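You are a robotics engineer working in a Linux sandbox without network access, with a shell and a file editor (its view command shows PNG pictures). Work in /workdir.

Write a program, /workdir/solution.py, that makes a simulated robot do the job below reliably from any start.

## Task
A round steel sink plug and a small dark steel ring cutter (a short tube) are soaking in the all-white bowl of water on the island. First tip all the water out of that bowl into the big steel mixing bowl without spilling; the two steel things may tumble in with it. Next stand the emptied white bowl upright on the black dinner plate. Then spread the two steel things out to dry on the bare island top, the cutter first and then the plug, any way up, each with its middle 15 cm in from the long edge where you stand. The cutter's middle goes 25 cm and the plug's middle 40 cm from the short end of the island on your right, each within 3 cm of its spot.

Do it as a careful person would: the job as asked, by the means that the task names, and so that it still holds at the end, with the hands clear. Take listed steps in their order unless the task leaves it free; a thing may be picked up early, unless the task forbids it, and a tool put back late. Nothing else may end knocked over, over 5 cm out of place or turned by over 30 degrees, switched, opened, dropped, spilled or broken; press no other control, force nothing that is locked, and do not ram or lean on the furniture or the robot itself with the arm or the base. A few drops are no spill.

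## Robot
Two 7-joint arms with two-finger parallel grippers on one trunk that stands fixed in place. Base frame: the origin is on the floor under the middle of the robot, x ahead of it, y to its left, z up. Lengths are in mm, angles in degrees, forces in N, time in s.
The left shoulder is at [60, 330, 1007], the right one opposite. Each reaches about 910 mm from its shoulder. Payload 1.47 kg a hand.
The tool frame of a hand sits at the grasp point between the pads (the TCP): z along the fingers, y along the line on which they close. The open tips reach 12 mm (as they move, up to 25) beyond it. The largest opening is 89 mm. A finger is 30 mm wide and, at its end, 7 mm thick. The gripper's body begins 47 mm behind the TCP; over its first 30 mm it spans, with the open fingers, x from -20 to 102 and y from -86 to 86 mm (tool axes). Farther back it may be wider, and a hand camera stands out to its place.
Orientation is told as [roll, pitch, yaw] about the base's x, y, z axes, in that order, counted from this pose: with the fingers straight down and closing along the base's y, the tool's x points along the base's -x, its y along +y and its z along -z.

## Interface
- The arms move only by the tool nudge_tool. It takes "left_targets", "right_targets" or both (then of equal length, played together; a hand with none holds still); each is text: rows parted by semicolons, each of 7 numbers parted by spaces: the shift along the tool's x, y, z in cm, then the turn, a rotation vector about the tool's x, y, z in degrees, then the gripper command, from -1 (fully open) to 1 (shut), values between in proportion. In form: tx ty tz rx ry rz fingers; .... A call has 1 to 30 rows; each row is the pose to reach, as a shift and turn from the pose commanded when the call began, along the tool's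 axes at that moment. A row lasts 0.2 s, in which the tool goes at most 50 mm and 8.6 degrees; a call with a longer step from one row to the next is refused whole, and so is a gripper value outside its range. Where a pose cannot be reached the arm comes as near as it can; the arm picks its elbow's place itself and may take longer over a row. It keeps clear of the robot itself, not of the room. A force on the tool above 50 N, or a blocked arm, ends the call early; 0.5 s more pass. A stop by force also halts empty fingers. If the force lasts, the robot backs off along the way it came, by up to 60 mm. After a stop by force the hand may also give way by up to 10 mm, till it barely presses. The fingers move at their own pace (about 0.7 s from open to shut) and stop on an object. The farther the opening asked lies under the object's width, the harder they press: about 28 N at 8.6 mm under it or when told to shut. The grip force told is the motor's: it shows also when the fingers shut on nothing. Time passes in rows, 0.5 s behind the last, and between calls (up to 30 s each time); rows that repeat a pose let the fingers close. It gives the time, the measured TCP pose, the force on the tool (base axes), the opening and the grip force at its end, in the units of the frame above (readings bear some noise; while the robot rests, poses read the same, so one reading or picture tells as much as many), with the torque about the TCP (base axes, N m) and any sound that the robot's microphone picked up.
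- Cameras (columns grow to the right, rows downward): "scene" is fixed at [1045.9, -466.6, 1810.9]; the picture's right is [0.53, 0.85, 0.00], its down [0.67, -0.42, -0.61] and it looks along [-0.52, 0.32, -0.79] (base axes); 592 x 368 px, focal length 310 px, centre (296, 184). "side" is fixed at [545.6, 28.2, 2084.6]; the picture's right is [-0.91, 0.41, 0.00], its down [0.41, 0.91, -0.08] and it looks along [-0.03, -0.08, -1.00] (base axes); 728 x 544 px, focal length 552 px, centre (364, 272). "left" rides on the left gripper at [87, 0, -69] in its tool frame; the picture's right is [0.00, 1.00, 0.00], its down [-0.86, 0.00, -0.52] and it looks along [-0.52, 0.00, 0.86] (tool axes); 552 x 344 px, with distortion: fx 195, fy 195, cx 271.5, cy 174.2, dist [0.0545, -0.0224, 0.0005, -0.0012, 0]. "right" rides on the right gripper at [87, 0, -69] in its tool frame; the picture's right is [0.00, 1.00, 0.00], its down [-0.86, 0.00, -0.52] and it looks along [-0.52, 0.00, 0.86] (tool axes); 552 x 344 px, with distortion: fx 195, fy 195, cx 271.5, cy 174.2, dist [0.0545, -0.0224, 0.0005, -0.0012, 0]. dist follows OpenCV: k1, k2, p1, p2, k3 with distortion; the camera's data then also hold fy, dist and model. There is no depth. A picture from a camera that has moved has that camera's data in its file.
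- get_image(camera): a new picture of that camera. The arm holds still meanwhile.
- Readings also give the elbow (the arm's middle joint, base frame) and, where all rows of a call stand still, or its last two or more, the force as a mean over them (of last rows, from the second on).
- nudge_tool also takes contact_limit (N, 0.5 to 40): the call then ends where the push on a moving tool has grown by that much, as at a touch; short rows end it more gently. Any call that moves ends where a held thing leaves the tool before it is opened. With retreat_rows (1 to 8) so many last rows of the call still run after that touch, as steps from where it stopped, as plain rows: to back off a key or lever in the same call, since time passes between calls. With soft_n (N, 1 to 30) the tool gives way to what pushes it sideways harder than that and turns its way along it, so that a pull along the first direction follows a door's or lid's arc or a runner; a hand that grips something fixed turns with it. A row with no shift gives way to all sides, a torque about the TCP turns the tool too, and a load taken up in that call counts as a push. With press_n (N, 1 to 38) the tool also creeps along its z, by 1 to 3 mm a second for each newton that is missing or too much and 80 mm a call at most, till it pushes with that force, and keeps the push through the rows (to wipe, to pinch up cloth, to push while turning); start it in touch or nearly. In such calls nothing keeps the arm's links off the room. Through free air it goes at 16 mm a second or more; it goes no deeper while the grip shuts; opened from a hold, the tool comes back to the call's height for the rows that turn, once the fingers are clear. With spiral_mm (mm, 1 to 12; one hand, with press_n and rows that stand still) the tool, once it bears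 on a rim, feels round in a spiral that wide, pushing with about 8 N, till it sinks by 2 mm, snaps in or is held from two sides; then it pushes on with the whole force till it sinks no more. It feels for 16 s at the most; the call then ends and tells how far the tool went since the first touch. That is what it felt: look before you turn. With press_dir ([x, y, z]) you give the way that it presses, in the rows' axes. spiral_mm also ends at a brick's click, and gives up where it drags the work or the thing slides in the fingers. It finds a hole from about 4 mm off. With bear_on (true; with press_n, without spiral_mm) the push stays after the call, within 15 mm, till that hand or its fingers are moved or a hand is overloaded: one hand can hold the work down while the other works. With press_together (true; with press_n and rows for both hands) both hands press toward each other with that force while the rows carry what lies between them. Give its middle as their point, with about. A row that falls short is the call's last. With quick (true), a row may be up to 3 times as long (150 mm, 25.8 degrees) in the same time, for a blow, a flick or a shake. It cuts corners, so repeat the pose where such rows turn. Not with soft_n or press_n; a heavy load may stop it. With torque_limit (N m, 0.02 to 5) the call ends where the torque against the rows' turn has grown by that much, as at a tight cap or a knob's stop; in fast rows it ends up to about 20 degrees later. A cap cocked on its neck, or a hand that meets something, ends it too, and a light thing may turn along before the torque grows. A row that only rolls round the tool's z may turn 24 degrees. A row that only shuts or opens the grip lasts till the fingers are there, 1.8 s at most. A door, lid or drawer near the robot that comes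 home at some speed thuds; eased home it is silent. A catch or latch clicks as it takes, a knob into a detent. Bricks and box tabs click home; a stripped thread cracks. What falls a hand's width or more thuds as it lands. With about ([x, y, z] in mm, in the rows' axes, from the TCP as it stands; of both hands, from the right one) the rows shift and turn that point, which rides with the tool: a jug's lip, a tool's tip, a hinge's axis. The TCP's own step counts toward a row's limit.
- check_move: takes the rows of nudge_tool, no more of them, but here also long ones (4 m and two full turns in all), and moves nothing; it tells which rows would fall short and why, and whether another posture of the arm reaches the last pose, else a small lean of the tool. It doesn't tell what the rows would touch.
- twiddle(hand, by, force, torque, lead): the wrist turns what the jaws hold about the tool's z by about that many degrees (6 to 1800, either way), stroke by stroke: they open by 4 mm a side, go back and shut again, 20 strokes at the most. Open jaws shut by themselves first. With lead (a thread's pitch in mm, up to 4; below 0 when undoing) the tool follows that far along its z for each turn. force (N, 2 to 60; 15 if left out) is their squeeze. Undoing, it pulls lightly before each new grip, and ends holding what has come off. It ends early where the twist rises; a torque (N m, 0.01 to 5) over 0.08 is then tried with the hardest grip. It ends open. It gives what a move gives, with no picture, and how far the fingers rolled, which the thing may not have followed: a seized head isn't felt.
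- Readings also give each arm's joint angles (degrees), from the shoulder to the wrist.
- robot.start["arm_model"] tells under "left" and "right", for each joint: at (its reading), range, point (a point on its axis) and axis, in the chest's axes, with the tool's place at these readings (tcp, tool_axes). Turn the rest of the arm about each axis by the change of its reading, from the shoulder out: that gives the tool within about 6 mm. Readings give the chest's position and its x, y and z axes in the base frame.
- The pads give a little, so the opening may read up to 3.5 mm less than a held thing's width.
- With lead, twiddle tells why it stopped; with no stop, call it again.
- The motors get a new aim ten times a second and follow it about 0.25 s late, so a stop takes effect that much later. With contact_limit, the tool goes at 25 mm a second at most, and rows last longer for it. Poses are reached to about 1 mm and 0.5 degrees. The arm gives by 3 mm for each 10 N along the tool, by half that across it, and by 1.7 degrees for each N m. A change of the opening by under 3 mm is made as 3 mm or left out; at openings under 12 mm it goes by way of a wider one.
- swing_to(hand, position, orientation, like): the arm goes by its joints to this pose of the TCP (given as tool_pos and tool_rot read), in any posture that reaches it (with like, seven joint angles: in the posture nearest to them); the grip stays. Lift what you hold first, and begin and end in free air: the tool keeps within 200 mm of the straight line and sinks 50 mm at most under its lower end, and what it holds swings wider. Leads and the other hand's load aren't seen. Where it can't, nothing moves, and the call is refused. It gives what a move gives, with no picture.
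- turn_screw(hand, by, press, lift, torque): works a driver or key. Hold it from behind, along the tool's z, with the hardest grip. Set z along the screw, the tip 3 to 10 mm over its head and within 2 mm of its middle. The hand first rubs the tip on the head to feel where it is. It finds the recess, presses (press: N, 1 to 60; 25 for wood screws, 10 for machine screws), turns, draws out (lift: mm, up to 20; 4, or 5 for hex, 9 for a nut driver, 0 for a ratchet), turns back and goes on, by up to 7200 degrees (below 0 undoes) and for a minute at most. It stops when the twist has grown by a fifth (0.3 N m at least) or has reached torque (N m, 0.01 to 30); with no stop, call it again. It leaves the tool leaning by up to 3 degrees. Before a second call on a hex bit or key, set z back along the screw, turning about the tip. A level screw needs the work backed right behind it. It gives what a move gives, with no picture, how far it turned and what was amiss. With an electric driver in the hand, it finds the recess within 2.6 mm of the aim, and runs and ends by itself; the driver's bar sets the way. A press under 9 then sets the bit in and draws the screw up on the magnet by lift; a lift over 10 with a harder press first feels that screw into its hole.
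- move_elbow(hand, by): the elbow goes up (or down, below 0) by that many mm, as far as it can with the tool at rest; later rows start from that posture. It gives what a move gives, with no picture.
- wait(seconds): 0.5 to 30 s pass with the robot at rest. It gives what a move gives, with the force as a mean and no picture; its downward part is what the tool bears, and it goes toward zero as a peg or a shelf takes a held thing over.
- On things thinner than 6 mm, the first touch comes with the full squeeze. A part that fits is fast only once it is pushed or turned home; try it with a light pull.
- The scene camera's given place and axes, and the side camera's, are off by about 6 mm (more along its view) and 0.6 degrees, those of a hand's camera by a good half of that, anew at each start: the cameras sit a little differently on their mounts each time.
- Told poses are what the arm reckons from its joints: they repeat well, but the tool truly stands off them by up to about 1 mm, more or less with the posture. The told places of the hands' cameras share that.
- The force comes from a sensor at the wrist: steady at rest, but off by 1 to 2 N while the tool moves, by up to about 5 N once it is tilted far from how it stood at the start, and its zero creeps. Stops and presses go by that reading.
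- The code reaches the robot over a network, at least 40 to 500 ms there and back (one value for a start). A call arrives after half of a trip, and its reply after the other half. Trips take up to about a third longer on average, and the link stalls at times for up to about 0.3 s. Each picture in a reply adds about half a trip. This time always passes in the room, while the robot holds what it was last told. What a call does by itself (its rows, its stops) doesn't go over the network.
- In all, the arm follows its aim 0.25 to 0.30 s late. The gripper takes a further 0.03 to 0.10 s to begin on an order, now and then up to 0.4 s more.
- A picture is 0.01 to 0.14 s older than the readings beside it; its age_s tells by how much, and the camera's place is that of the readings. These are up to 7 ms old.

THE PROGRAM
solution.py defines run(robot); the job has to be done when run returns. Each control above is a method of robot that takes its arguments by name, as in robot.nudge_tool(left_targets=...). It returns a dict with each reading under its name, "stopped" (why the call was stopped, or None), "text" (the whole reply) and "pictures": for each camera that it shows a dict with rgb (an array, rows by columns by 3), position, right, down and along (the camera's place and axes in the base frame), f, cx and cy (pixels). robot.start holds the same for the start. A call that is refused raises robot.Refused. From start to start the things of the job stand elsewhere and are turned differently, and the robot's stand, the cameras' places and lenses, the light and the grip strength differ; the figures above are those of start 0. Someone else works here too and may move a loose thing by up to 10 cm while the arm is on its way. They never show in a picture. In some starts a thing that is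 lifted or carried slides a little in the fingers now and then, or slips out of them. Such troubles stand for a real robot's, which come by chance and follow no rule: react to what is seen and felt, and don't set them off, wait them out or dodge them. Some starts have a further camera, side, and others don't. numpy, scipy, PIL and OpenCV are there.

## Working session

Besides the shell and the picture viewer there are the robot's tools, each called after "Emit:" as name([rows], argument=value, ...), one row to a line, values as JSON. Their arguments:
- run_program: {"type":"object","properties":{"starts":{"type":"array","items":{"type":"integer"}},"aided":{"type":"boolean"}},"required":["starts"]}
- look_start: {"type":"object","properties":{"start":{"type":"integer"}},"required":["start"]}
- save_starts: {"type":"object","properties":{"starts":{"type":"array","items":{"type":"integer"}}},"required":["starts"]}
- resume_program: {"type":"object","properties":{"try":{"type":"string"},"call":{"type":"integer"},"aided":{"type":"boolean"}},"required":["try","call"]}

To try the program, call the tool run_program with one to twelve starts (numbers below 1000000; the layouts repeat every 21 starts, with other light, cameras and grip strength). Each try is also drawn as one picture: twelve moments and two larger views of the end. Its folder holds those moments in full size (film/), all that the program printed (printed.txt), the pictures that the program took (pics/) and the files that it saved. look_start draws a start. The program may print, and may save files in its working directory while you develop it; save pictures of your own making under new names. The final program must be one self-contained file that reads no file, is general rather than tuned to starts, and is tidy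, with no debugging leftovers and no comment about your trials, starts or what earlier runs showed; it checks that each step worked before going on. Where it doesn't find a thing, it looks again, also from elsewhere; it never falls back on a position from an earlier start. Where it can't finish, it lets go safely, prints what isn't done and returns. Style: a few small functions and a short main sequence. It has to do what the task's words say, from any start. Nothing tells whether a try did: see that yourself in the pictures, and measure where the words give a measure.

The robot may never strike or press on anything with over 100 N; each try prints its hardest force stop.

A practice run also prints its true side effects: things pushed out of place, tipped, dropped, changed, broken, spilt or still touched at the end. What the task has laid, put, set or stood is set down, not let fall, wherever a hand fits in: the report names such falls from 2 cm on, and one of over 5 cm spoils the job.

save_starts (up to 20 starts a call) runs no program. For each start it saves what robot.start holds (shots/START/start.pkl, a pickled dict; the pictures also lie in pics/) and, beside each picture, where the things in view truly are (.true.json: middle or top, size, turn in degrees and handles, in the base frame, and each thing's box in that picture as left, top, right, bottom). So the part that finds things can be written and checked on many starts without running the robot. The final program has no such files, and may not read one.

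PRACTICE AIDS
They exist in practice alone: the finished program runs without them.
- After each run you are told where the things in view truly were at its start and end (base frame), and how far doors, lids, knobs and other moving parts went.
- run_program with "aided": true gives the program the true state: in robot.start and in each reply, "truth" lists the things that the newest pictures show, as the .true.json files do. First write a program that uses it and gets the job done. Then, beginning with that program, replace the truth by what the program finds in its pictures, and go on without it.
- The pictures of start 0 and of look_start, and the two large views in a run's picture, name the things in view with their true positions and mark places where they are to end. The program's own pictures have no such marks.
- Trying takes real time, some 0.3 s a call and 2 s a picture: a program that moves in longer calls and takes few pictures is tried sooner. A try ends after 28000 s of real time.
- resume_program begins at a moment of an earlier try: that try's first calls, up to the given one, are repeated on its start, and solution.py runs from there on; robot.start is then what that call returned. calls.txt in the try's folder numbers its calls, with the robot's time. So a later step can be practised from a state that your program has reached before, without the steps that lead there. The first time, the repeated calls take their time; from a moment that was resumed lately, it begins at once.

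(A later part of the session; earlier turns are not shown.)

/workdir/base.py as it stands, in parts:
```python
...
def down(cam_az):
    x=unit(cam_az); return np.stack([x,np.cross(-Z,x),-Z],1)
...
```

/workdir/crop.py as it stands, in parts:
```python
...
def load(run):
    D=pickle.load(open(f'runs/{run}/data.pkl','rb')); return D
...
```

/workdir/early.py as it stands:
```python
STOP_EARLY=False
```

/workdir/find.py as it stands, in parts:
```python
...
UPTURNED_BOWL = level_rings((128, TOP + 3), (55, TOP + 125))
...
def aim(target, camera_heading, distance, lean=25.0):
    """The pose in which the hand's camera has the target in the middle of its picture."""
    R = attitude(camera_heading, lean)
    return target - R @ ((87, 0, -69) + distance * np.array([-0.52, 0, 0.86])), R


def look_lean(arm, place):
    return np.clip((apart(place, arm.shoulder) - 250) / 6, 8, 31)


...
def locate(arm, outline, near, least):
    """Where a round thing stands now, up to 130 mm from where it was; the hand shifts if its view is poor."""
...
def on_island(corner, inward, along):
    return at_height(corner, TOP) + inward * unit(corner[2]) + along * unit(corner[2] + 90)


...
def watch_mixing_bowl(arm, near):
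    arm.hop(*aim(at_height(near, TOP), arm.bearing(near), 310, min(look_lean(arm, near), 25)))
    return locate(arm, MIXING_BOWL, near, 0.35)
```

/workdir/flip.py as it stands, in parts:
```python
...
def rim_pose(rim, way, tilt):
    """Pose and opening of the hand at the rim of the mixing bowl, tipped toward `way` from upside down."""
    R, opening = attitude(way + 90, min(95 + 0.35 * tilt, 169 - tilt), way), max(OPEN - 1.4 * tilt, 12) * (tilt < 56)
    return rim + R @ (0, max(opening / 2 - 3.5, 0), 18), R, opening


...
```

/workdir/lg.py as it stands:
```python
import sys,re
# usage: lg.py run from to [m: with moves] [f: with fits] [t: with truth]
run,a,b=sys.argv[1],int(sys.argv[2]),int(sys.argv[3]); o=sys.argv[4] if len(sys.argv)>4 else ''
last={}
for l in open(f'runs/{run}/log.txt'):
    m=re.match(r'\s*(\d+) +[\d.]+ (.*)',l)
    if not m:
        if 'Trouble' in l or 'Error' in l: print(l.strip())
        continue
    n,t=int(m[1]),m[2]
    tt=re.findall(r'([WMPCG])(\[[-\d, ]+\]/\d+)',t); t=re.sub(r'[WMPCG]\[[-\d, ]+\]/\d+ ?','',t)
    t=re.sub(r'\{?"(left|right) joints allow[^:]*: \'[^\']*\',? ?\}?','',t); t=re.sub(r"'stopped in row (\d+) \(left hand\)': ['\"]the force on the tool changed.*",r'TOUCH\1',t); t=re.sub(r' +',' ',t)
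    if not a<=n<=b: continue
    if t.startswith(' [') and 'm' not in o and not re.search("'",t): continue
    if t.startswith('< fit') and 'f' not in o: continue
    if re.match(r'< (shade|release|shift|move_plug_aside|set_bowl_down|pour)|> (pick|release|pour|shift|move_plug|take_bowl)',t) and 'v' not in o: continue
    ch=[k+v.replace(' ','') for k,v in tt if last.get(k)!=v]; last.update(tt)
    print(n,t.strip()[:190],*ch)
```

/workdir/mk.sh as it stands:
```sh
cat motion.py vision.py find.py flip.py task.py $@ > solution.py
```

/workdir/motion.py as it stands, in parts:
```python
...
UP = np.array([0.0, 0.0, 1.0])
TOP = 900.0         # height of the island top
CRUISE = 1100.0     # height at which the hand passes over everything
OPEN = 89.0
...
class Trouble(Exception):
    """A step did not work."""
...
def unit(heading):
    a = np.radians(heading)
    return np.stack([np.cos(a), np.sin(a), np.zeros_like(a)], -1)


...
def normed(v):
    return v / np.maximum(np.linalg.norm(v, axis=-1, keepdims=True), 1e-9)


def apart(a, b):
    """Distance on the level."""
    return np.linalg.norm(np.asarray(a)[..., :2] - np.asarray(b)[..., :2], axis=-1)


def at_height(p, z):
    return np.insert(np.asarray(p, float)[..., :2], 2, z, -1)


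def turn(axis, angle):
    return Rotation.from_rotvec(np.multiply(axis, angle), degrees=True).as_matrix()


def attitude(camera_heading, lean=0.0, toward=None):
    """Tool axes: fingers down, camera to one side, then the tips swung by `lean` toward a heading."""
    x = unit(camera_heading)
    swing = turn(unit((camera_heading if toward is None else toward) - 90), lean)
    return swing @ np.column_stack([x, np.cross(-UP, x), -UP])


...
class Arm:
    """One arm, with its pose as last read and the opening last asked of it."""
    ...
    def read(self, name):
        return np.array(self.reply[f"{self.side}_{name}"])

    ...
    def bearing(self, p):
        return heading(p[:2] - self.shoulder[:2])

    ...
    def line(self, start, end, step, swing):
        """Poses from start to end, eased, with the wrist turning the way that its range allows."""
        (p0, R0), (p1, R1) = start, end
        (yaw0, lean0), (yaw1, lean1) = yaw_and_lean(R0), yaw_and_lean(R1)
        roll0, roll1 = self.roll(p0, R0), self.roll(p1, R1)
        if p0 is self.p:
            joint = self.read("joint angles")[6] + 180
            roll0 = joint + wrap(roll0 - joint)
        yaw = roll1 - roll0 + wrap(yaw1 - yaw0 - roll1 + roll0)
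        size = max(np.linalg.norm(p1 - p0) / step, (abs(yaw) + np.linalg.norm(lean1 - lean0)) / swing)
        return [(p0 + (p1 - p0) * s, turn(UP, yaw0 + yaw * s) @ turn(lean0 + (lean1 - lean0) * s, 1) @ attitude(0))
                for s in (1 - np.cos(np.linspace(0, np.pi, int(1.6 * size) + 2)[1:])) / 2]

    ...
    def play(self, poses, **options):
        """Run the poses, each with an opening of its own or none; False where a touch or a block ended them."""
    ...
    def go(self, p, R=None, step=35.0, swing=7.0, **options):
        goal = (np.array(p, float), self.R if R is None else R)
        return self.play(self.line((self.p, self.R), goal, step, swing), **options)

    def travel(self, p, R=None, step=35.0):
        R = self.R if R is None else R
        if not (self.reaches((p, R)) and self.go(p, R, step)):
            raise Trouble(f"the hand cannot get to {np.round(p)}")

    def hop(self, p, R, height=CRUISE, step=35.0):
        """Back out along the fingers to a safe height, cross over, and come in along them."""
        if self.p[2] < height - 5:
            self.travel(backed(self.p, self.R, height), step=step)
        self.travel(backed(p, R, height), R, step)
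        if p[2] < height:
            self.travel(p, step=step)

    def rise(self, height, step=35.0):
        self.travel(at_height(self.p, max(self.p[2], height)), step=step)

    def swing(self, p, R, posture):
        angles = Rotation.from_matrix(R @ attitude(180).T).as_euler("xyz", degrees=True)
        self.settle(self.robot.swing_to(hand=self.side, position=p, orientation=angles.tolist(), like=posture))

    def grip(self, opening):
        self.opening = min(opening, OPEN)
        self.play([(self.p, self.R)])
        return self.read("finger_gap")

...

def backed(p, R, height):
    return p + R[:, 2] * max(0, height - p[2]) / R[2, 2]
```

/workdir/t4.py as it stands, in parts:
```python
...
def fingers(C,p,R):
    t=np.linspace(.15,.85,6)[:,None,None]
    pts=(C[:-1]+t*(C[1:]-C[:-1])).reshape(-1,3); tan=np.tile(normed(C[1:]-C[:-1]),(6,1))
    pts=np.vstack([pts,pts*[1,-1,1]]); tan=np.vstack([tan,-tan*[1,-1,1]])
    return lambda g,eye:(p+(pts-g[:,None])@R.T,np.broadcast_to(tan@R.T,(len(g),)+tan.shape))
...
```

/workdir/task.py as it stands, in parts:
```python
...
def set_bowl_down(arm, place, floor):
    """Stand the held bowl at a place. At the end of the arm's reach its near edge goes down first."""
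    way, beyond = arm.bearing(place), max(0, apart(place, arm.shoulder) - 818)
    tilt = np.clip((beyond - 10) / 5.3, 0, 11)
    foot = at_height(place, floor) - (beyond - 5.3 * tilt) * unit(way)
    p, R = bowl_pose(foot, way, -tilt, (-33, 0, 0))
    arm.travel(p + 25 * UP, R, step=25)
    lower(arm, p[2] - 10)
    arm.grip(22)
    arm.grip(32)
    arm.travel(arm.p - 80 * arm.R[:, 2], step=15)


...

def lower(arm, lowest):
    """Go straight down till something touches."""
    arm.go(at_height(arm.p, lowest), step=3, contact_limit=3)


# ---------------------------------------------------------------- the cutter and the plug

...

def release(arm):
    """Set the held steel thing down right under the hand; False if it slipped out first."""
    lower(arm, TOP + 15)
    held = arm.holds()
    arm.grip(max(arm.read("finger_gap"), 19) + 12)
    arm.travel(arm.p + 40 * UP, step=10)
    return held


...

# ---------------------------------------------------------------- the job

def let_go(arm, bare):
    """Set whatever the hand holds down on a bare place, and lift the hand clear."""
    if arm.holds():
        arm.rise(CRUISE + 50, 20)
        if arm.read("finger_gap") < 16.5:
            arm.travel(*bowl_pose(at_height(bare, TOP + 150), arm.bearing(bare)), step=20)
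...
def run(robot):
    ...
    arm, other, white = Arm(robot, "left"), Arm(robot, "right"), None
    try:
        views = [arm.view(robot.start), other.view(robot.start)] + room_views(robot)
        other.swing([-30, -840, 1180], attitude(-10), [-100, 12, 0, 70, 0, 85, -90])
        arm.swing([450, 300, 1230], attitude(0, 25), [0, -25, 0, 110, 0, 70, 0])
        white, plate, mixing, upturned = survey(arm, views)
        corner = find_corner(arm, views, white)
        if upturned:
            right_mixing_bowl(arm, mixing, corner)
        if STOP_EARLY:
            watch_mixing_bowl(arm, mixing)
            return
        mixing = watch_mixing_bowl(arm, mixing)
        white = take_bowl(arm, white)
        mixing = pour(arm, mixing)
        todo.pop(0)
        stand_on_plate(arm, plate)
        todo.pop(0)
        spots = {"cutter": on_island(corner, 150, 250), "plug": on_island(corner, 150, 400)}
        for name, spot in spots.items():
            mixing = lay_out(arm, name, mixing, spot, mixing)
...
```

```bash
cd /workdir && cat vision.py find.py; cat dev.py; cat e4.py; cat ev.sh; ls runs | tail -30
```

```text
# ---------------------------------------------------------------- fitting outlines to pictures

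class View:
    """A picture with its camera, its thinned edges and its tones (brightness and warmth)."""

    def __init__(self, picture, shift=0.0):
        self.cam, self.eye = picture, picture["position"] + shift
        self.axes = np.column_stack([picture[k] for k in ("right", "down", "along")])
        rgb = picture["rgb"].astype(np.float32) + 5
        grey = cv2.resize(np.sqrt(rgb.mean(2)), None, fx=2, fy=2, interpolation=cv2.INTER_CUBIC)
        gx, gy = (cv2.Sobel(cv2.GaussianBlur(grey, (0, 0), 1.6), cv2.CV_32F, *d) for d in ((1, 0), (0, 1)))
        ridge = cv2.Canny((100 * gx).astype(np.int16), (100 * gy).astype(np.int16), 10, 10, L2gradient=True) > 0
        size = np.hypot(gx, gy) + 1e-6
        self.edges = np.dstack([gx * gx - gy * gy, 2 * gx * gy]) * (ridge / (size ** 2 + 0.64))[..., None]
        matt = cv2.morphologyEx(cv2.GaussianBlur(rgb.mean(2), (0, 0), 0.6), cv2.MORPH_OPEN,
                                cv2.getStructuringElement(cv2.MORPH_ELLIPSE, (7, 7)))
        self.tones = np.log(np.dstack([matt, rgb[..., 0] / rgb[..., 2]]))
        self.blurred = {}

    def project(self, points):
        local = (points - self.eye) @ self.axes
        xy = local[..., :2] / np.maximum(local[..., 2:], 1e-3)
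        r2 = np.minimum((xy ** 2).sum(-1, keepdims=True), 2.5)
        k1, k2 = self.cam.get("dist", (0, 0))[:2]
        return xy * (1 + r2 * (k1 + r2 * k2)) * self.cam["f"] + (self.cam["cx"], self.cam["cy"])

    def sample(self, layer, at, blur):
        """Values of a blurred layer at picture points; NaN outside the picture."""
        if (layer, blur) not in self.blurred:
            self.blurred[layer, blur] = cv2.GaussianBlur(getattr(self, layer), (0, 0), blur)
        at = at.astype(np.float32)
        return cv2.remap(self.blurred[layer, blur], at[..., 0], at[..., 1], cv2.INTER_LINEAR, borderValue=[np.nan] * 4)

    def trace(self, points, tangents):
        at = self.project(points)
        return at, normed(self.project(points + tangents) - at)[..., ::-1] * (-1, 1)

    def beside(self, outline, blur):
        """The tones just outside and just inside an outline."""
        at, across = self.trace(*outline)
        return (self.sample("tones", at + across * side * (0.7 + blur), 0.6 * blur + 0.2) for side in (-1, 1))

    def edginess(self, outline, blur):
        """Near 1 where a crisp edge runs all along the outline."""
        at, across = self.trace(*outline)
        e, c, s = np.nan_to_num(self.sample("edges", 2 * at + 0.5, 2 * blur)), across[..., 0], across[..., 1]
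        return np.clip(5 * blur * (e[..., 0] * (c * c - s * s) + e[..., 1] * 2 * c * s), -0.3, 1).mean(-1)

    def darkness(self, outline, blur):
        """Near 1 where the inside of the outline is darker and warmer than its surroundings."""
        outside, inside = self.beside(outline, blur)
        return np.tanh(np.nan_to_num(outside - inside) @ (1.4, -10)).mean(-1)

    def tones_at(self, points):
        return self.sample("tones", self.project(points.reshape(1, -1, 3)), 1)[0]


def fit(views, measure, outline, guesses, spread, blurs=(3, 2, 1), keep=30):
    """Climb from the best guesses to where the outline suits the views best; gives that and its score."""
    def score(trials, blur):
        parts = np.array_split(trials, len(trials) // 4000 + 1)
        return np.concatenate([np.mean([measure(v, outline(g, v.eye), blur) for v in views], 0) for g in parts])

    best = guesses[np.argsort(-score(guesses, blurs[0]))[:keep]]
    for blur in blurs:
        for shrink in (1, 0.7, 0.5, 0.3):
            trials = best[:, None] + RNG.normal(size=(len(best), 40, best.shape[1])) * spread * shrink * blur / 3
            trials[:, 0] = best
            scores = score(trials.reshape(-1, best.shape[1]), blur).reshape(len(best), -1)
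            best = trials[np.arange(len(best)), scores.argmax(1)]
    return best[scores.max(1).argmax()], scores.max()


def grid(centre, reach, step):
    axis = np.arange(-reach, reach + 1, step)
    offsets = np.stack(np.meshgrid(axis, axis), -1).reshape(-1, 2)
    return np.asarray(centre)[:2] + offsets[np.hypot(*offsets.T) <= reach]


def ring(centres, axes, radius, count):
    """Points and tangents of circles."""
    a = normed(np.cross(axes, [0.6, 0.8, 0.001]))[..., None, :]
    b = np.cross(axes[..., None, :], a)
    t = np.linspace(0, 2 * np.pi, count, endpoint=False)[:, None]
    points = centres[..., None, :] + radius * (a * np.cos(t) + b * np.sin(t))
    return points, np.broadcast_to(b * np.cos(t) - a * np.sin(t), points.shape)


def stroke(starts, ways, spans):
    """Points and tangents of straight lines."""
    points = starts[:, None] + ways[:, None] * spans[:, None]
    return points, np.broadcast_to(ways[:, None], points.shape)


def joined(*outlines):
    return tuple(np.concatenate(part, -2) for part in zip(*outlines))


def level_rings(*rings):
    """Outline of a round thing that stands level, from circles given as (radius, height)."""
    return lambda xy, eye: joined(*(ring(at_height(xy, z), UP, r, int(r / 3) + 8) for r, z in rings))


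def tilted_rings(*rings):
    """Outline of a round thing (middle and axis), from circles given as (radius, offset, weight)."""
    return lambda g, eye: joined(*(ring(g[:, :3] + normed(g[:, 3:]) * h, normed(g[:, 3:]), r, n) for r, h, n in rings))


def cutter_outline(g, eye):
    centre, axis = g[:, None, :3], normed(g[:, None, 3:])
    side = normed(np.cross(axis, centre - eye))
    out = np.cross(axis, side) * np.sign((axis * (centre - eye)).sum(-1, keepdims=True))
    t = np.linspace(0.15, 0.85, 6)[:, None] * np.pi
    half = np.hstack([15 * axis + 10 * (side * np.cos(t) + out * np.sin(t)),
                      np.linspace(12, -12, 7)[:, None] * axis - 10 * side])
    way = np.hstack([out * np.cos(t) - side * np.sin(t), np.repeat(-axis, 7, 1)])
    return centre + np.hstack([half, -half]), np.hstack([way, -way])


def corner_outline(g, eye):
    """The island's two edges from its near right corner (x, y, heading of the short edge)."""
    corner, spans = at_height(g, TOP), np.linspace(10, 600, 32)
    return joined(stroke(corner, -unit(g[:, 2]), -spans), stroke(corner, unit(g[:, 2] + 90), spans))


def mount_error(picture, p, R):
    """How far a hand's camera sits off its told place (tool axes), from where its open fingers show."""
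    corners = np.array([[15.8, 52, -10.5], [15.8, 51.4, 9.3], [15.8, 44.5, 9.3], [-14.2, 44.5, 10.2], [-14.2, 44.6, -27.5]])
    points, tangents = (a.reshape(-1, 3) for a in stroke(corners[:-1], np.diff(corners, axis=0), np.linspace(0.15, 0.85, 6)))
    points, tangents = np.vstack([points, points * (1, -1, 1)]), normed(np.vstack([tangents, tangents * (1, -1, 1)]))
    shift, score = fit([View(picture)], View.edginess, lambda g, eye: (p + (points - g[:, None]) @ R.T, tangents @ R.T),
                       RNG.normal(size=(2000, 3)) * 4, 2, (2, 1, 0.7), 12)
    return shift if score > 0.4 else np.zeros(3)


# ---------------------------------------------------------------- finding things

WHITE_BOWL = level_rings((75.5, TOP + 69))
BOWL_ON_PLATE = level_rings((75.5, TOP + 75))
MIXING_BOWL = level_rings((129.5, TOP + 125), (122.3, TOP + 123))
UPTURNED_BOWL = level_rings((128, TOP + 3), (55, TOP + 125))
PLATE = level_rings((134, TOP + 25), (82, TOP + 10))
PLUG_KNOB_UP = tilted_rings((34.3, 0, 32), (28, 3, 16), (9, 20, 12))
PLUG_KNOB_DOWN = tilted_rings((34, 0, 32), (27.7, 5, 16), (4.8, 6, 12))
CUTTER_ON_END = tilted_rings((9.7, 15, 20), (9.7, -14, 10))
# how each may lie: least score, measure, outline, height over the ground, mean and scatter of the axis
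POSTURES = {"plug": [(0.4, View.edginess, PLUG_KNOB_UP, (3, 30), 2 * UP, (1, 1, 1)),
                     (0.4, View.edginess, PLUG_KNOB_DOWN, (15, 35), -2 * UP, (1, 1, 1))],
            "cutter": [(0.42, View.darkness, cutter_outline, (10, 10), 0, (1, 1, 0)),
                       (0.55, View.darkness, cutter_outline, (10, 30), 0, (1, 1, 1)),
                       (0.37, View.edginess, CUTTER_ON_END, (15, 15), UP, (0, 0, 0))]}
SOLIDS = {"cutter": [(10, 0, 15)], "plug": [(34, 0, 4), (10, 12, 11)]}      # cylinders: radius, offset, half length
MIXING_WALL = (55, 66, 87, 100, 113, 121), TOP + np.array([4.4, 13, 36, 52, 85, 125])


def room_views(robot):
    return [View(robot.get_image(camera=c)["pictures"][c]) for c in ("scene", "side") if c in robot.start["pictures"]]


def aim(target, camera_heading, distance, lean=25.0):
    """The pose in which the hand's camera has the target in the middle of its picture."""
    R = attitude(camera_heading, lean)
    return target - R @ ((87, 0, -69) + distance * np.array([-0.52, 0, 0.86])), R


def look_lean(arm, place):
    return np.clip((apart(place, arm.shoulder) - 250) / 6, 8, 31)


def shade(views, outline, place):
    """A thing's brightness against the pictures' own, and the share of it that is coloured."""
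    tones = np.vstack([v.tones_at(outline(place[None], v.eye)[0]) - np.median(v.tones, (0, 1)) for v in views])
    return np.nanmedian(tones[:, 0]), np.mean(np.abs(tones[:, 1]) > 0.4)


def pick_out(views, outline, places, least, suits=lambda place: True):
    """The best place for an outline that also passes a test, with its score; None if there is none."""
    for _ in range(4):
        place, score = fit(views, View.edginess, outline, places, 4, (3, 2))
        if score < least:
            break
        if suits(place):
            return place, score
        places = places[apart(places, place) > 60]
    return None, 0


def spot_dishes(views):
    """Rough places of the white bowl, the plate and the mixing bowl, and whether that is upside down."""
    def all_white(place):
        bright, coloured = shade(views, level_rings((70, TOP + 60), (68, TOP + 45), (60, TOP + 30)), place)
        return bright > 0 and coloured < 0.06

    places = grid((500, 200), 750, 8)
    white, _ = pick_out(views, WHITE_BOWL, places, 0.4, all_white)
    plate, _ = pick_out(views, PLATE, places, 0.3, lambda p: shade(views, level_rings((105, TOP + 20)), p)[0] < -0.4)
    if white is None or plate is None:
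        return None
    places = places[(apart(places, plate) > 220) & (apart(places, white) > 150)]
    (mixing, upright), (other, upturned) = (pick_out(views, o, places, 0.3) for o in (MIXING_BOWL, UPTURNED_BOWL))
    if max(upright, upturned) > 0:
        return white, plate, mixing if upright > upturned else other, upright <= upturned


def survey(arm, views):
    for place in ((500, 100), (450, -100), (450, 450), None):
        dishes = spot_dishes(views)
        if dishes:
            return dishes
        if place:
            arm.hop(*aim(at_height(place, TOP), arm.bearing(np.array(place)), 480))
            views = [arm.view()] + room_views(arm.robot)
    raise Trouble("the bowls and the plate were not all found")


def locate(arm, outline, near, least):
    """Where a round thing stands now, up to 130 mm from where it was; the hand shifts if its view is poor."""
    for shift in ((0, 0, 0), (0, 0, 40), (-50, 0, 30)):
        if any(shift):
            arm.travel(arm.p + turn(UP, arm.bearing(arm.p)) @ shift, step=25)
        close = arm.view()
        rough, _ = fit([close] + room_views(arm.robot), View.edginess, outline, grid(near, 130, 5), 3, (3, 2))
        place, score = fit([close], View.edginess, outline, grid(rough, 16, 2), 1, (2, 1))
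        if score >= least:
            return place
    raise Trouble(f"lost sight of the dish that stood at {np.round(near)}")


def on_island(corner, inward, along):
    return at_height(corner, TOP) + inward * unit(corner[2]) + along * unit(corner[2] + 90)


def spot_corner(views, bowl):
    """Roughly the island's near right corner: where the tone of the top, as it is around a bowl, ends."""
    tops = {v: np.nanmedian(v.tones_at(ring(at_height(bowl, TOP), UP, 130, 48)[0]), 0) for v in views}

    def border(view, outline, blur):
        outside, inside = (np.exp(-np.linalg.norm((tones - tops[view]) / (0.5, 0.1), axis=-1))
                           for tones in view.beside(outline, blur))
        return np.nan_to_num(inside - outside).mean(-1)

    guesses = np.array([[*xy, a] for a in np.arange(-60, 61, 4.0) for xy in grid((350, -350), 480, 20)])
    return fit(views, border, corner_outline, guesses, (8, 8, 1), (6, 4, 2, 1))[0]


def find_corner(arm, views, bowl):
    """The corner from several looks down on it: only edges at the top's height agree between them."""
    close, rough = [], spot_corner(views, bowl)
    for inward, along in ((110, 260), (240, 320), (170, 400), (60, 340), (280, 440)):
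        look = aim(on_island(rough, inward, along), rough[2] - 90, 430, 45)
        if not (arm.reaches(look) and arm.go(*look)):
            continue
        close.append(arm.view())
        if len(close) > 1:
            rough = spot_corner(views + close, bowl)
            guesses = np.array([[*xy, rough[2] + a] for a in np.arange(-3, 3.1, 0.5) for xy in grid(rough, 40, 4)])
            corner, score = fit(close, View.edginess, corner_outline, guesses, (2, 2, 0.3))
            if score > 0.18 and apart(corner, rough) < 14:
                return corner
    raise Trouble("the island's corner was not found")


def in_bowl(place, mixing):
    return apart(place, mixing) < 100


def ground(points, mixing, inside, margin=1):
    """Height of what lies under points, as met from inside the mixing bowl or from beside it."""
    radius = apart(points, mixing)
    return np.interp(radius + margin, *MIXING_WALL) if inside else TOP + 125 * (radius - margin < 105)


def distance(points, name, g):
    """How far points are from the cutter or the plug."""
    along = (points - g[:3]) @ g[3:]
    radial = np.linalg.norm(points - g[:3] - along[..., None] * g[3:], axis=-1)
    return np.min([np.maximum(radial - r, np.abs(along - h) - half) for r, h, half in SOLIDS[name]], 0)


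def spot_steel(views, place, mixing):
    """Cutter and plug near a place, as far as they show: middle (of the plug's disc) and axis (toward its knob)."""
    def free(points, margin):
        return distance(points, "plug", seen["plug"]) > margin if seen else np.isfinite(points[..., 0])

    def search(least, measure, outline, heights, axis, scatter):
        xy = place[:2] + grid((0, 0), 80, 1) * (0.8 if inside else 1.6)
        guesses = np.hstack([at_height(xy, ground(xy, mixing, inside) + RNG.uniform(*heights, len(xy))),
                             normed(RNG.normal(size=(len(xy), 3)) * scatter + axis)])
        spread = np.append((2.5, 2.5, min(np.ptp(heights), 3)), np.multiply(scatter, 0.15))
        g, score = fit(views, measure, outline, guesses[free(guesses[:, :3], 10)], spread, (4, 3, 2, 1))
        g[2] = max(g[2], ground(g, mixing, inside) + heights[0])
        return score * free(g[:3], 4) - least, np.append(g[:3], normed(g[3:]))

    seen, inside = {}, in_bowl(place, mixing)
    for name, postures in POSTURES.items():
        excess, g = max((search(*posture) for posture in postures), key=lambda result: result[0])
        if excess > (0.13 if name == "plug" and not inside else 0):
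            seen[name] = g
    return seen


def inspect(arm, place, mixing):
    """Look at a place from three sides, close up."""
    way = arm.bearing(place)
    p, R = aim(at_height(place, TOP + 10), way, 215 if in_bowl(place, mixing) else 255, min(look_lean(arm, place), 25))
    arm.hop(p - 20 * unit(way), R, CRUISE - 20)
    views = [arm.view()]
    for side in (90, -90):
        arm.go(p + 42 * unit(way + side), R)
        views.append(arm.view())
    return spot_steel(views, place, mixing)


def watch_mixing_bowl(arm, near):
    arm.hop(*aim(at_height(near, TOP), arm.bearing(near), 310, min(look_lean(arm, near), 25)))
    return locate(arm, MIXING_BOWL, near, 0.35)


import pickle,time,traceback
np.set_printoptions(suppress=True,linewidth=200,precision=2)
DATA=[]; STATE={'n':0,'truth':{},'clock':0}
def log(*a):
    with open('log.txt','a') as f: print('%3d %5.1f'%(STATE['n'],STATE['clock']),*a,file=f)
def short(x):
    if isinstance(x,np.ndarray): return str(x.round(2 if x.size==6 else 1)) if x.size<8 else 'R(y%.0f l%.0f)'%(yaw_and_lean(x)[0],np.linalg.norm(yaw_and_lean(x)[1])) if x.shape==(3,3) else '.'
    if isinstance(x,(tuple,list)): return '('+' '.join(short(i) for i in x)+')'
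    if isinstance(x,dict): return '{'+' '.join(k+':'+short(v) for k,v in x.items())+'}'
    if isinstance(x,(float,np.floating)): return '%.2f'%x
    if isinstance(x,(str,int,bool,np.bool_,type(None))): return str(x)
    return '.'
NAMES={'cereal bowl':'W','steel mixing bowl':'M','dinner plate':'P','dark steel cookie cutter':'C','plug':'G'}
def tr(): return ' '.join('%s%s/%d'%(NAMES[n],[int(v) for v in t['centre']],t['tilt']) for n,t in STATE['truth'].items())
class Spy:
    def __init__(s,r): s.r=r; s.start=r.start; s.Refused=r.Refused; s.note(r.start)
    def note(s,o):
        STATE['clock']=o.get('clock',STATE['clock'])
        for t in o.get('truth') or []:
            if t['name'] in NAMES and (t['name'] not in STATE['truth'] or np.linalg.norm(np.subtract(t['centre'],STATE['truth'][t['name']]['centre']))<350): STATE['truth'][t['name']]=t
    def __getattr__(s,name):
        def call(**k):
            o=getattr(s.r,name)(**k); STATE['n']+=1; s.note(o)
            if name=='check_move':
                if 'short' in o['text']: log('   check:',o['text'][:200].replace('\n',' '))
            elif name=='get_image': DATA.append(dict(n=STATE['n'],cam=k['camera'],pic=o['pictures'][k['camera']],truth=dict(STATE['truth'])))
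            else:
                extra={a[:60]:str(v)[:70] for a,v in o.items() if not a.startswith(('left_','right_','chest')) and a not in('text','truth','pictures','clock','stopped','arm_model')}
                h='right' if 'right_targets' in k or k.get('hand')=='right' else 'left'
                log('     ',np.round(o[h+'_tool_pos']).astype(int),'F',o[h+'_wrist_force'],'gap',o[h+'_finger_gap'],'q',np.round(o[h+'_joint angles']).astype(int).tolist(),extra or '',tr())
            return o
        return call
def spy(name,args=False):
    f=globals()[name]
    def g(*a,**k):
        if args: log('>',name,short(a),tr())
        o=f(*a,**k); log('<',name,short(o),'' if name=='fit' else tr()); return o
    globals()[name]=g
for n in('fit','locate','spot_dishes','shade','find_corner','spot_corner','spot_steel','plan_grasp','covered','bowl_is_empty'): spy(n)
for n in('take_bowl','pour','set_bowl_down','pick','move_plug_aside','shift','lay_out'): spy(n,True)
for n in('right_mixing_bowl','let_go'):
    if n in globals(): spy(n,True)
_run=run
def run(robot):
    try: _run(Spy(robot))
    except Exception: log(traceback.format_exc()); print(traceback.format_exc()[-300:])
    finally:
        pickle.dump(DATA,open('data.pkl','wb')); log('END',tr())
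def run(robot):
    arm = Arm(robot, "left")
    arm.swing([450, 300, 1230], attitude(0, 25), [0, -25, 0, 110, 0, 70, 0])
    def M():
        o=robot.get_image(camera='scene')
        c=[t for t in o['truth'] if t['name']=='steel mixing bowl'][0]; print(c['centre'],c['yaw'],c['tilt'],end=' | ')
        return np.array(c['centre'][:2],float),c['tilt']
    m,t=M(); arm.opening=60
    z=1025 if t>90 else 904
    arm.hop(at_height(m,z+45),attitude(0)); lower(arm,z+10); p=arm.p
    if t>90:
        arm.go(p+(-60,80,0),step=12,press_n=14); M()
        arm.go(at_height(p,arm.p[2]),step=12,press_n=14)
    else:
        arm.go(p,attitude(70),swing=4,press_n=14)
    arm.go(arm.p+40*UP); arm.go(at_height(arm.p,1150)); M()
# events of a run: anything heard, stops other than touches, failed picks, checks
for d in runs/$1_*; do r=${d#runs/}; echo "== $r"; python3 lg.py $r 0 2000 | grep -E "heard|left the|pick False|check:|None$|Trouble|Error|blocked|TOUCH.*M\[" | grep -v "let_go" | cut -c1-${2:-170}; done
011_start15
011_start24
011_start33
011_start36
011_start4
011_start5
012_start10
012_start12
012_start2
012_start3
012_start6
012_start7
012_start8
012_start9
013_start4
014_start12
014_start13
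014_start14
014_start15
014_start16
014_start7
014_start8
014_start9
015_start11
016_start11
017_start11
018_start12
018_start32
019_start11
019_start4
```

```bash
cd /workdir && cat > e5.py <<'EOF'
def run(robot):
    arm = Arm(robot, "left"); other = Arm(robot, "right")
    other.swing([-30, -840, 1180], attitude(-10), [-100, 12, 0, 70, 0, 85, -90])
    arm.swing([450, 300, 1230], attitude(0, 25), [0, -25, 0, 110, 0, 70, 0])
    def M():
        o=robot.get_image(camera='scene')
        c=[t for t in o['truth'] if t['name']=='steel mixing bowl'][0]; print(c['centre'],c['yaw'],c['tilt'],end=' | ')
        return np.array(c['centre'][:2],float),c['tilt']
    m,t=M(); arm.opening=34
    way=arm.bearing(m)
    def pose(w,up=0):
        p,R,o=rim_pose(at_height(m,TOP+125+up)+125*unit(w),w,180)
        return p,R
    w0=way-120
    p,R=pose(w0)
    arm.hop(p,R)
    print(arm.grip(0))
    arm.travel(*pose(w0,30))
    arm.play([pose(w,30) for w in np.linspace(w0,w0-70,25)])
    lower(arm,TOP+90)
    arm.grip(18); arm.grip(30)
    arm.travel(arm.p - 90 * arm.R[:, 2], step=15); M()
EOF
sh mk.sh early.py e5.py; python3 - <<'EOF'
import json,glob
for s in (11,32,4):
    f=glob.glob(f'/workdir/shots/{s}/pics/*scene*.true.json')[0]
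    d=json.load(open(f))
    d=d if isinstance(d,list) else d.get('things',d)
    for t in d:
        if 'mixing' in t['name']: print(s,t)
EOF
```

```text
11 {'name': 'steel mixing bowl', 'centre': [536.0, 533.0, 963.0], 'size': [260.0, 256.0, 125.0], 'yaw': 117.0, 'tilt': 180, 'foot_top_z': [900.0, 1025.0], 'box': [372, 253, 489, 359]}
32 {'name': 'steel mixing bowl', 'centre': [536.0, 533.0, 963.0], 'size': [260.0, 256.0, 125.0], 'yaw': 117.0, 'tilt': 180, 'foot_top_z': [900.0, 1025.0], 'box': [353, 272, 472, 368]}
4 {'name': 'steel mixing bowl', 'centre': [464.0, 406.0, 962.0], 'size': [260.0, 256.0, 125.0], 'yaw': 171.0, 'tilt': 0, 'foot_top_z': [900.0, 1025.0], 'box': [359, 79, 439, 142]}
```

Emit:
run_program(starts=[4], aided=true)

```text
start 4: the program ran to its end; ended at 30 s after 17 calls; force stops 0; side effects: none; picture: runs/020_start4/film.png
truly, at the start (base frame, mm): cereal bowl middle [560.0, 70.0, 934.0], turned -90.0 degrees; steel mixing bowl middle [464.0, 406.0, 962.0], turned 171.0 degrees; dinner plate middle [780.0, 0.0, 912.0], turned -90.0 degrees; dark steel cookie cutter middle [560.0, 48.0, 930.0], turned -90.0 degrees; concrete island top top [764.0, 730.0, 900.0], turned -90.0 degrees; plug middle [560.0, 70.0, 921.0], turned -90.0 degrees
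truly, at the end (base frame, mm): cereal bowl middle [560.0, 70.0, 934.0], turned -90.0 degrees; steel mixing bowl middle [466.0, 408.0, 962.0], turned 102.0 degrees; dinner plate middle [780.0, 0.0, 912.0], turned -90.0 degrees; dark steel cookie cutter middle [560.0, 48.0, 930.0], turned -90.0 degrees; concrete island top top [764.0, 730.0, 900.0], turned -90.0 degrees; plug middle [560.0, 70.0, 921.0], turned -90.0 degrees
truly, parts that move: top right island unit pan drawer slides from 0 (shut) to 685 (open) mm: 0 at the start, 0 to 0 on the way, 0 at the end
[464.0, 406.0, 962.0] 171.0 0 | 16.4
[466.0, 408.0, 962.0] 102.0 0 |
```

```bash
cd /workdir && python3 lg.py 018_start32 0 140 | cut -c1-190 | grep -v "< fit" | head -90
```

```text
4 < spot_dishes ([562. -31.7] [ 784.7 -101.3] [532.1 530.6] True) W[560,-30,934]/0 M[536,533,963]/180 P[780,-100,912]/0 C[560,-52,930]/0 G[560,-30,921]/0
4 < spot_corner [ 331.8 -463.2 0.5]
10 < spot_corner [ 330.9 -462.5 0.2]
10 < find_corner [ 332.8 -461.2 0.2]
10 > right_mixing_bowl (. [532.1 530.6] [ 332.8 -461.2 0.2])
16 < locate [536.2 534.1]
28 < locate [388.7 675. ] M[389,672,963]/180
58 < right_mixing_bowl None M[543,533,962]/0
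65 < locate [543.2 535.4]
73 < locate [560.4 -30.8]
79 < take_bowl [560.4 -30.8] W[561,-33,960]/1 C[561,-55,956]/1 G[561,-33,947]/1
87 < locate [545. 534.8] W[561,-33,1091]/1 C[561,-55,1087]/1 G[561,-33,1079]/1
95 < bowl_is_empty True
103 < locate [784.2 -97.9] W[691,-47,1075]/1
103 > set_bowl_down (. [784.2 -97.9] 906.00)
113 < locate [776.6 -95.4] W[950,-340,934]/0
113 > lay_out (. cutter [545. 534.8] [ 482. -210.7 900. ] [545. 534.8])
121 < locate [543.2 535.7] W[775,-95,940]/0
130 < spot_steel {plug:[527.41 544.23 916.58 0.28 0.18 0.94] cutter:[494.22 514.09 916.7 0.68 -0.73 0. ]}
130 < covered False
130 < plan_grasp None
131 < plan_grasp ([538.4 548.6 948.1] R(y-48 l20) 19)
139 < pick True
```

```bash
cd /workdir && cp flip.py flip_old.py && cat > flip.py <<'EOF'


# ---------------------------------------------------------------- a mixing bowl that stands upside down

def watch_upturned_bowl(arm, near):
    arm.hop(*aim(at_height(near, TOP + 60), arm.bearing(near), 330, look_lean(arm, near)))
    return locate(arm, UPTURNED_BOWL, near, 0.3)


def drag(arm, place, goal):
    """Slide the upturned bowl by pressing on its base; gives the place where it is seen in the end."""
    for _ in range(4):
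        arm.opening = 0
        arm.travel(at_height(place, TOP + 170), attitude(arm.bearing(place)))
        lower(arm, TOP + 140)
        arm.go(at_height(goal + 10 * normed(goal - place), arm.p[2]), step=12, press_n=12)
        arm.go(arm.p + 40 * UP)
        place = watch_upturned_bowl(arm, goal)
        if apart(place, goal) < 15:
            return place
    raise Trouble("the upturned mixing bowl does not slide")


def rim_pose(rim, way, tilt):
    """Pose and opening of the hand at the rim of the mixing bowl, tipped toward `way` from upside down."""
    R, opening = attitude(way + 90, min(95 + 0.35 * tilt, 169 - tilt), way), max(OPEN - 1.4 * tilt, 12) * (tilt < 56)
    return rim + R @ (0, max(opening / 2 - 3.5, 0), 18), R, opening


def hook_rim(arm, place, way):
    """Lift the overhanging rim on one finger, so that the bowl tips up, and pinch it; whether it is held."""
    far = at_height(place, TOP + 3) + 126 * unit(way)
    arc = [rim_pose(far + 252 * (np.sin(np.radians(t)) * UP - np.cos(np.radians(t)) * unit(way)), way, t)
           for t in np.linspace(0, 55, 30)]
    p, R, arm.opening = arc[0]
    outside = p - 12 * UP - 60 * unit(way)
    arm.travel(at_height(outside, CRUISE + 30), R)
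    arm.travel(outside, step=20)
    arm.go(p - 12 * UP, step=6, contact_limit=4)
    if arm.go(p, step=4) and arm.play(arc) and arm.grip(0) > 3:
        return True
    arm.opening = OPEN
    arm.play([pose for pose in arc[::-1] if pose[0][2] < arm.p[2]])
    arm.travel(outside, R, step=10)
    arm.rise(CRUISE + 30)
    return False


def right_mixing_bowl(arm, near, corner):
    """Slide the bowl till it overhangs the edge, take it by its rim, turn it over and stand it where it was."""
    home = place = watch_upturned_bowl(arm, near)
    way = corner[2]
    brink = on_island(corner, 66, (home - corner[:2]) @ unit(way + 90)[:2] + 150)[:2]
    for _ in range(3):
        place = drag(arm, place, brink)
        if hook_rim(arm, place, way):
            break
        place = watch_upturned_bowl(arm, place)
    else:
        raise Trouble("the upturned mixing bowl could not be taken")
    start, end = at_height(arm.p, TOP + 285), at_height(home, TOP + 285) + 125 * unit(way - 90)
    over = [rim_pose(start + (end - start) * s, way - 90 * s, 56 + 124 * s) for s in eased(60)]
    if arm.go(start, step=10) and arm.play(over):
        arm.go(at_height(arm.p, TOP + 140), step=15)
    lower(arm, TOP + 90)
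    open_gently(arm, 90)
    return home
EOF
python3 - <<'EOF'
import re
m=open('motion.py').read()
m=m.replace('''def turn(axis, angle):''','''def eased(count):
    """Shares of a way, from 0 to 1, that start and end slowly."""
    return (1 - np.cos(np.linspace(0, np.pi, count))) / 2


def turn(axis, angle):''')
m=m.replace("for s in (1 - np.cos(np.linspace(0, np.pi, int(1.6 * size) + 2)[1:])) / 2]","for s in eased(int(1.6 * size) + 2)[1:]]")
m=m.replace('''def backed(p, R, height):
    return p + R[:, 2] * max(0, height - p[2]) / R[2, 2]''','''def backed(p, R, height):
    return p + R[:, 2] * max(0, height - p[2]) / R[2, 2]


def lower(arm, lowest):
    """Go straight down till something touches."""
    arm.go(at_height(arm.p, lowest), step=3, contact_limit=3)


def open_gently(arm, back):
    """Let go of a bowl's wall, and draw back along the fingers."""
    arm.grip(22)
    arm.grip(32)
    arm.travel(arm.p - back * arm.R[:, 2], step=15)''')
open('motion.py','w').write(m)
t=open('task.py').read()
t=t.replace('''

def lower(arm, lowest):
    """Go straight down till something touches."""
    arm.go(at_height(arm.p, lowest), step=3, contact_limit=3)
''','')
t=t.replace('''    arm.grip(22)
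    arm.grip(32)
    arm.travel(arm.p - 80 * arm.R[:, 2], step=15)
''','''    open_gently(arm, 80)
''')
t=t.replace('''            right_mixing_bowl(arm, mixing, corner)
        if STOP_EARLY:
            watch_mixing_bowl(arm, mixing)
            return
''','''            mixing = right_mixing_bowl(arm, mixing, corner)
''')
t=t.replace("min(look_lean(arm, place), 25)","look_lean(arm, place)")
t=t.replace('''            release(arm)
    arm.rise(CRUISE + 50, 20)
''','''            release(arm)
    arm.hop(*READY)
''')
t=t.replace('''arm.swing([450, 300, 1230], attitude(0, 25), [0, -25, 0, 110, 0, 70, 0])''','''arm.swing(*READY, [0, -25, 0, 110, 0, 70, 0])''')
t=t.replace('''other.swing([-30, -840, 1180], attitude(-10), [-100, 12, 0, 70, 0, 85, -90])''','''other.swing(*PARKED, [-100, 12, 0, 70, 0, 85, -90])''')
t=t.replace('''# ---------------------------------------------------------------- the job

''','''# ---------------------------------------------------------------- the job

READY = np.array([450.0, 300.0, 1230.0]), attitude(0, 25)       # the left hand, which does the work
PARKED = np.array([-30.0, -840.0, 1180.0]), attitude(-10)       # the right hand, out of its way


''')
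open('task.py','w').write(t)
m=open('motion.py').read()
m=m.replace("position=p,","position=p.tolist(),")
open('motion.py','w').write(m)
f=open('find.py').read()
f=f.replace("min(look_lean(arm, place), 25)","look_lean(arm, place)").replace("min(look_lean(arm, near), 25)","look_lean(arm, near)").replace("/ 6, 8, 31)","/ 6, 8, 25)")
open('find.py','w').write(f)
EOF
grep -n "look_lean" *.py | grep -v "^t[0-9]\|^e[0-9]\|old\|solution"; sh mk.sh dev.py; python3 -c "import solution"; python3 -m pyflakes solution.py 2>/dev/null | head
```

```text
find.py:33:def look_lean(arm, place):
find.py:172:    p, R = aim(at_height(place, TOP + 10), way, 215 if in_bowl(place, mixing) else 255, look_lean(arm, place))
find.py:182:    arm.hop(*aim(at_height(near, TOP), arm.bearing(near), 310, look_lean(arm, near)))
flip.py:6:    arm.hop(*aim(at_height(near, TOP + 60), arm.bearing(near), 330, look_lean(arm, near)))
```

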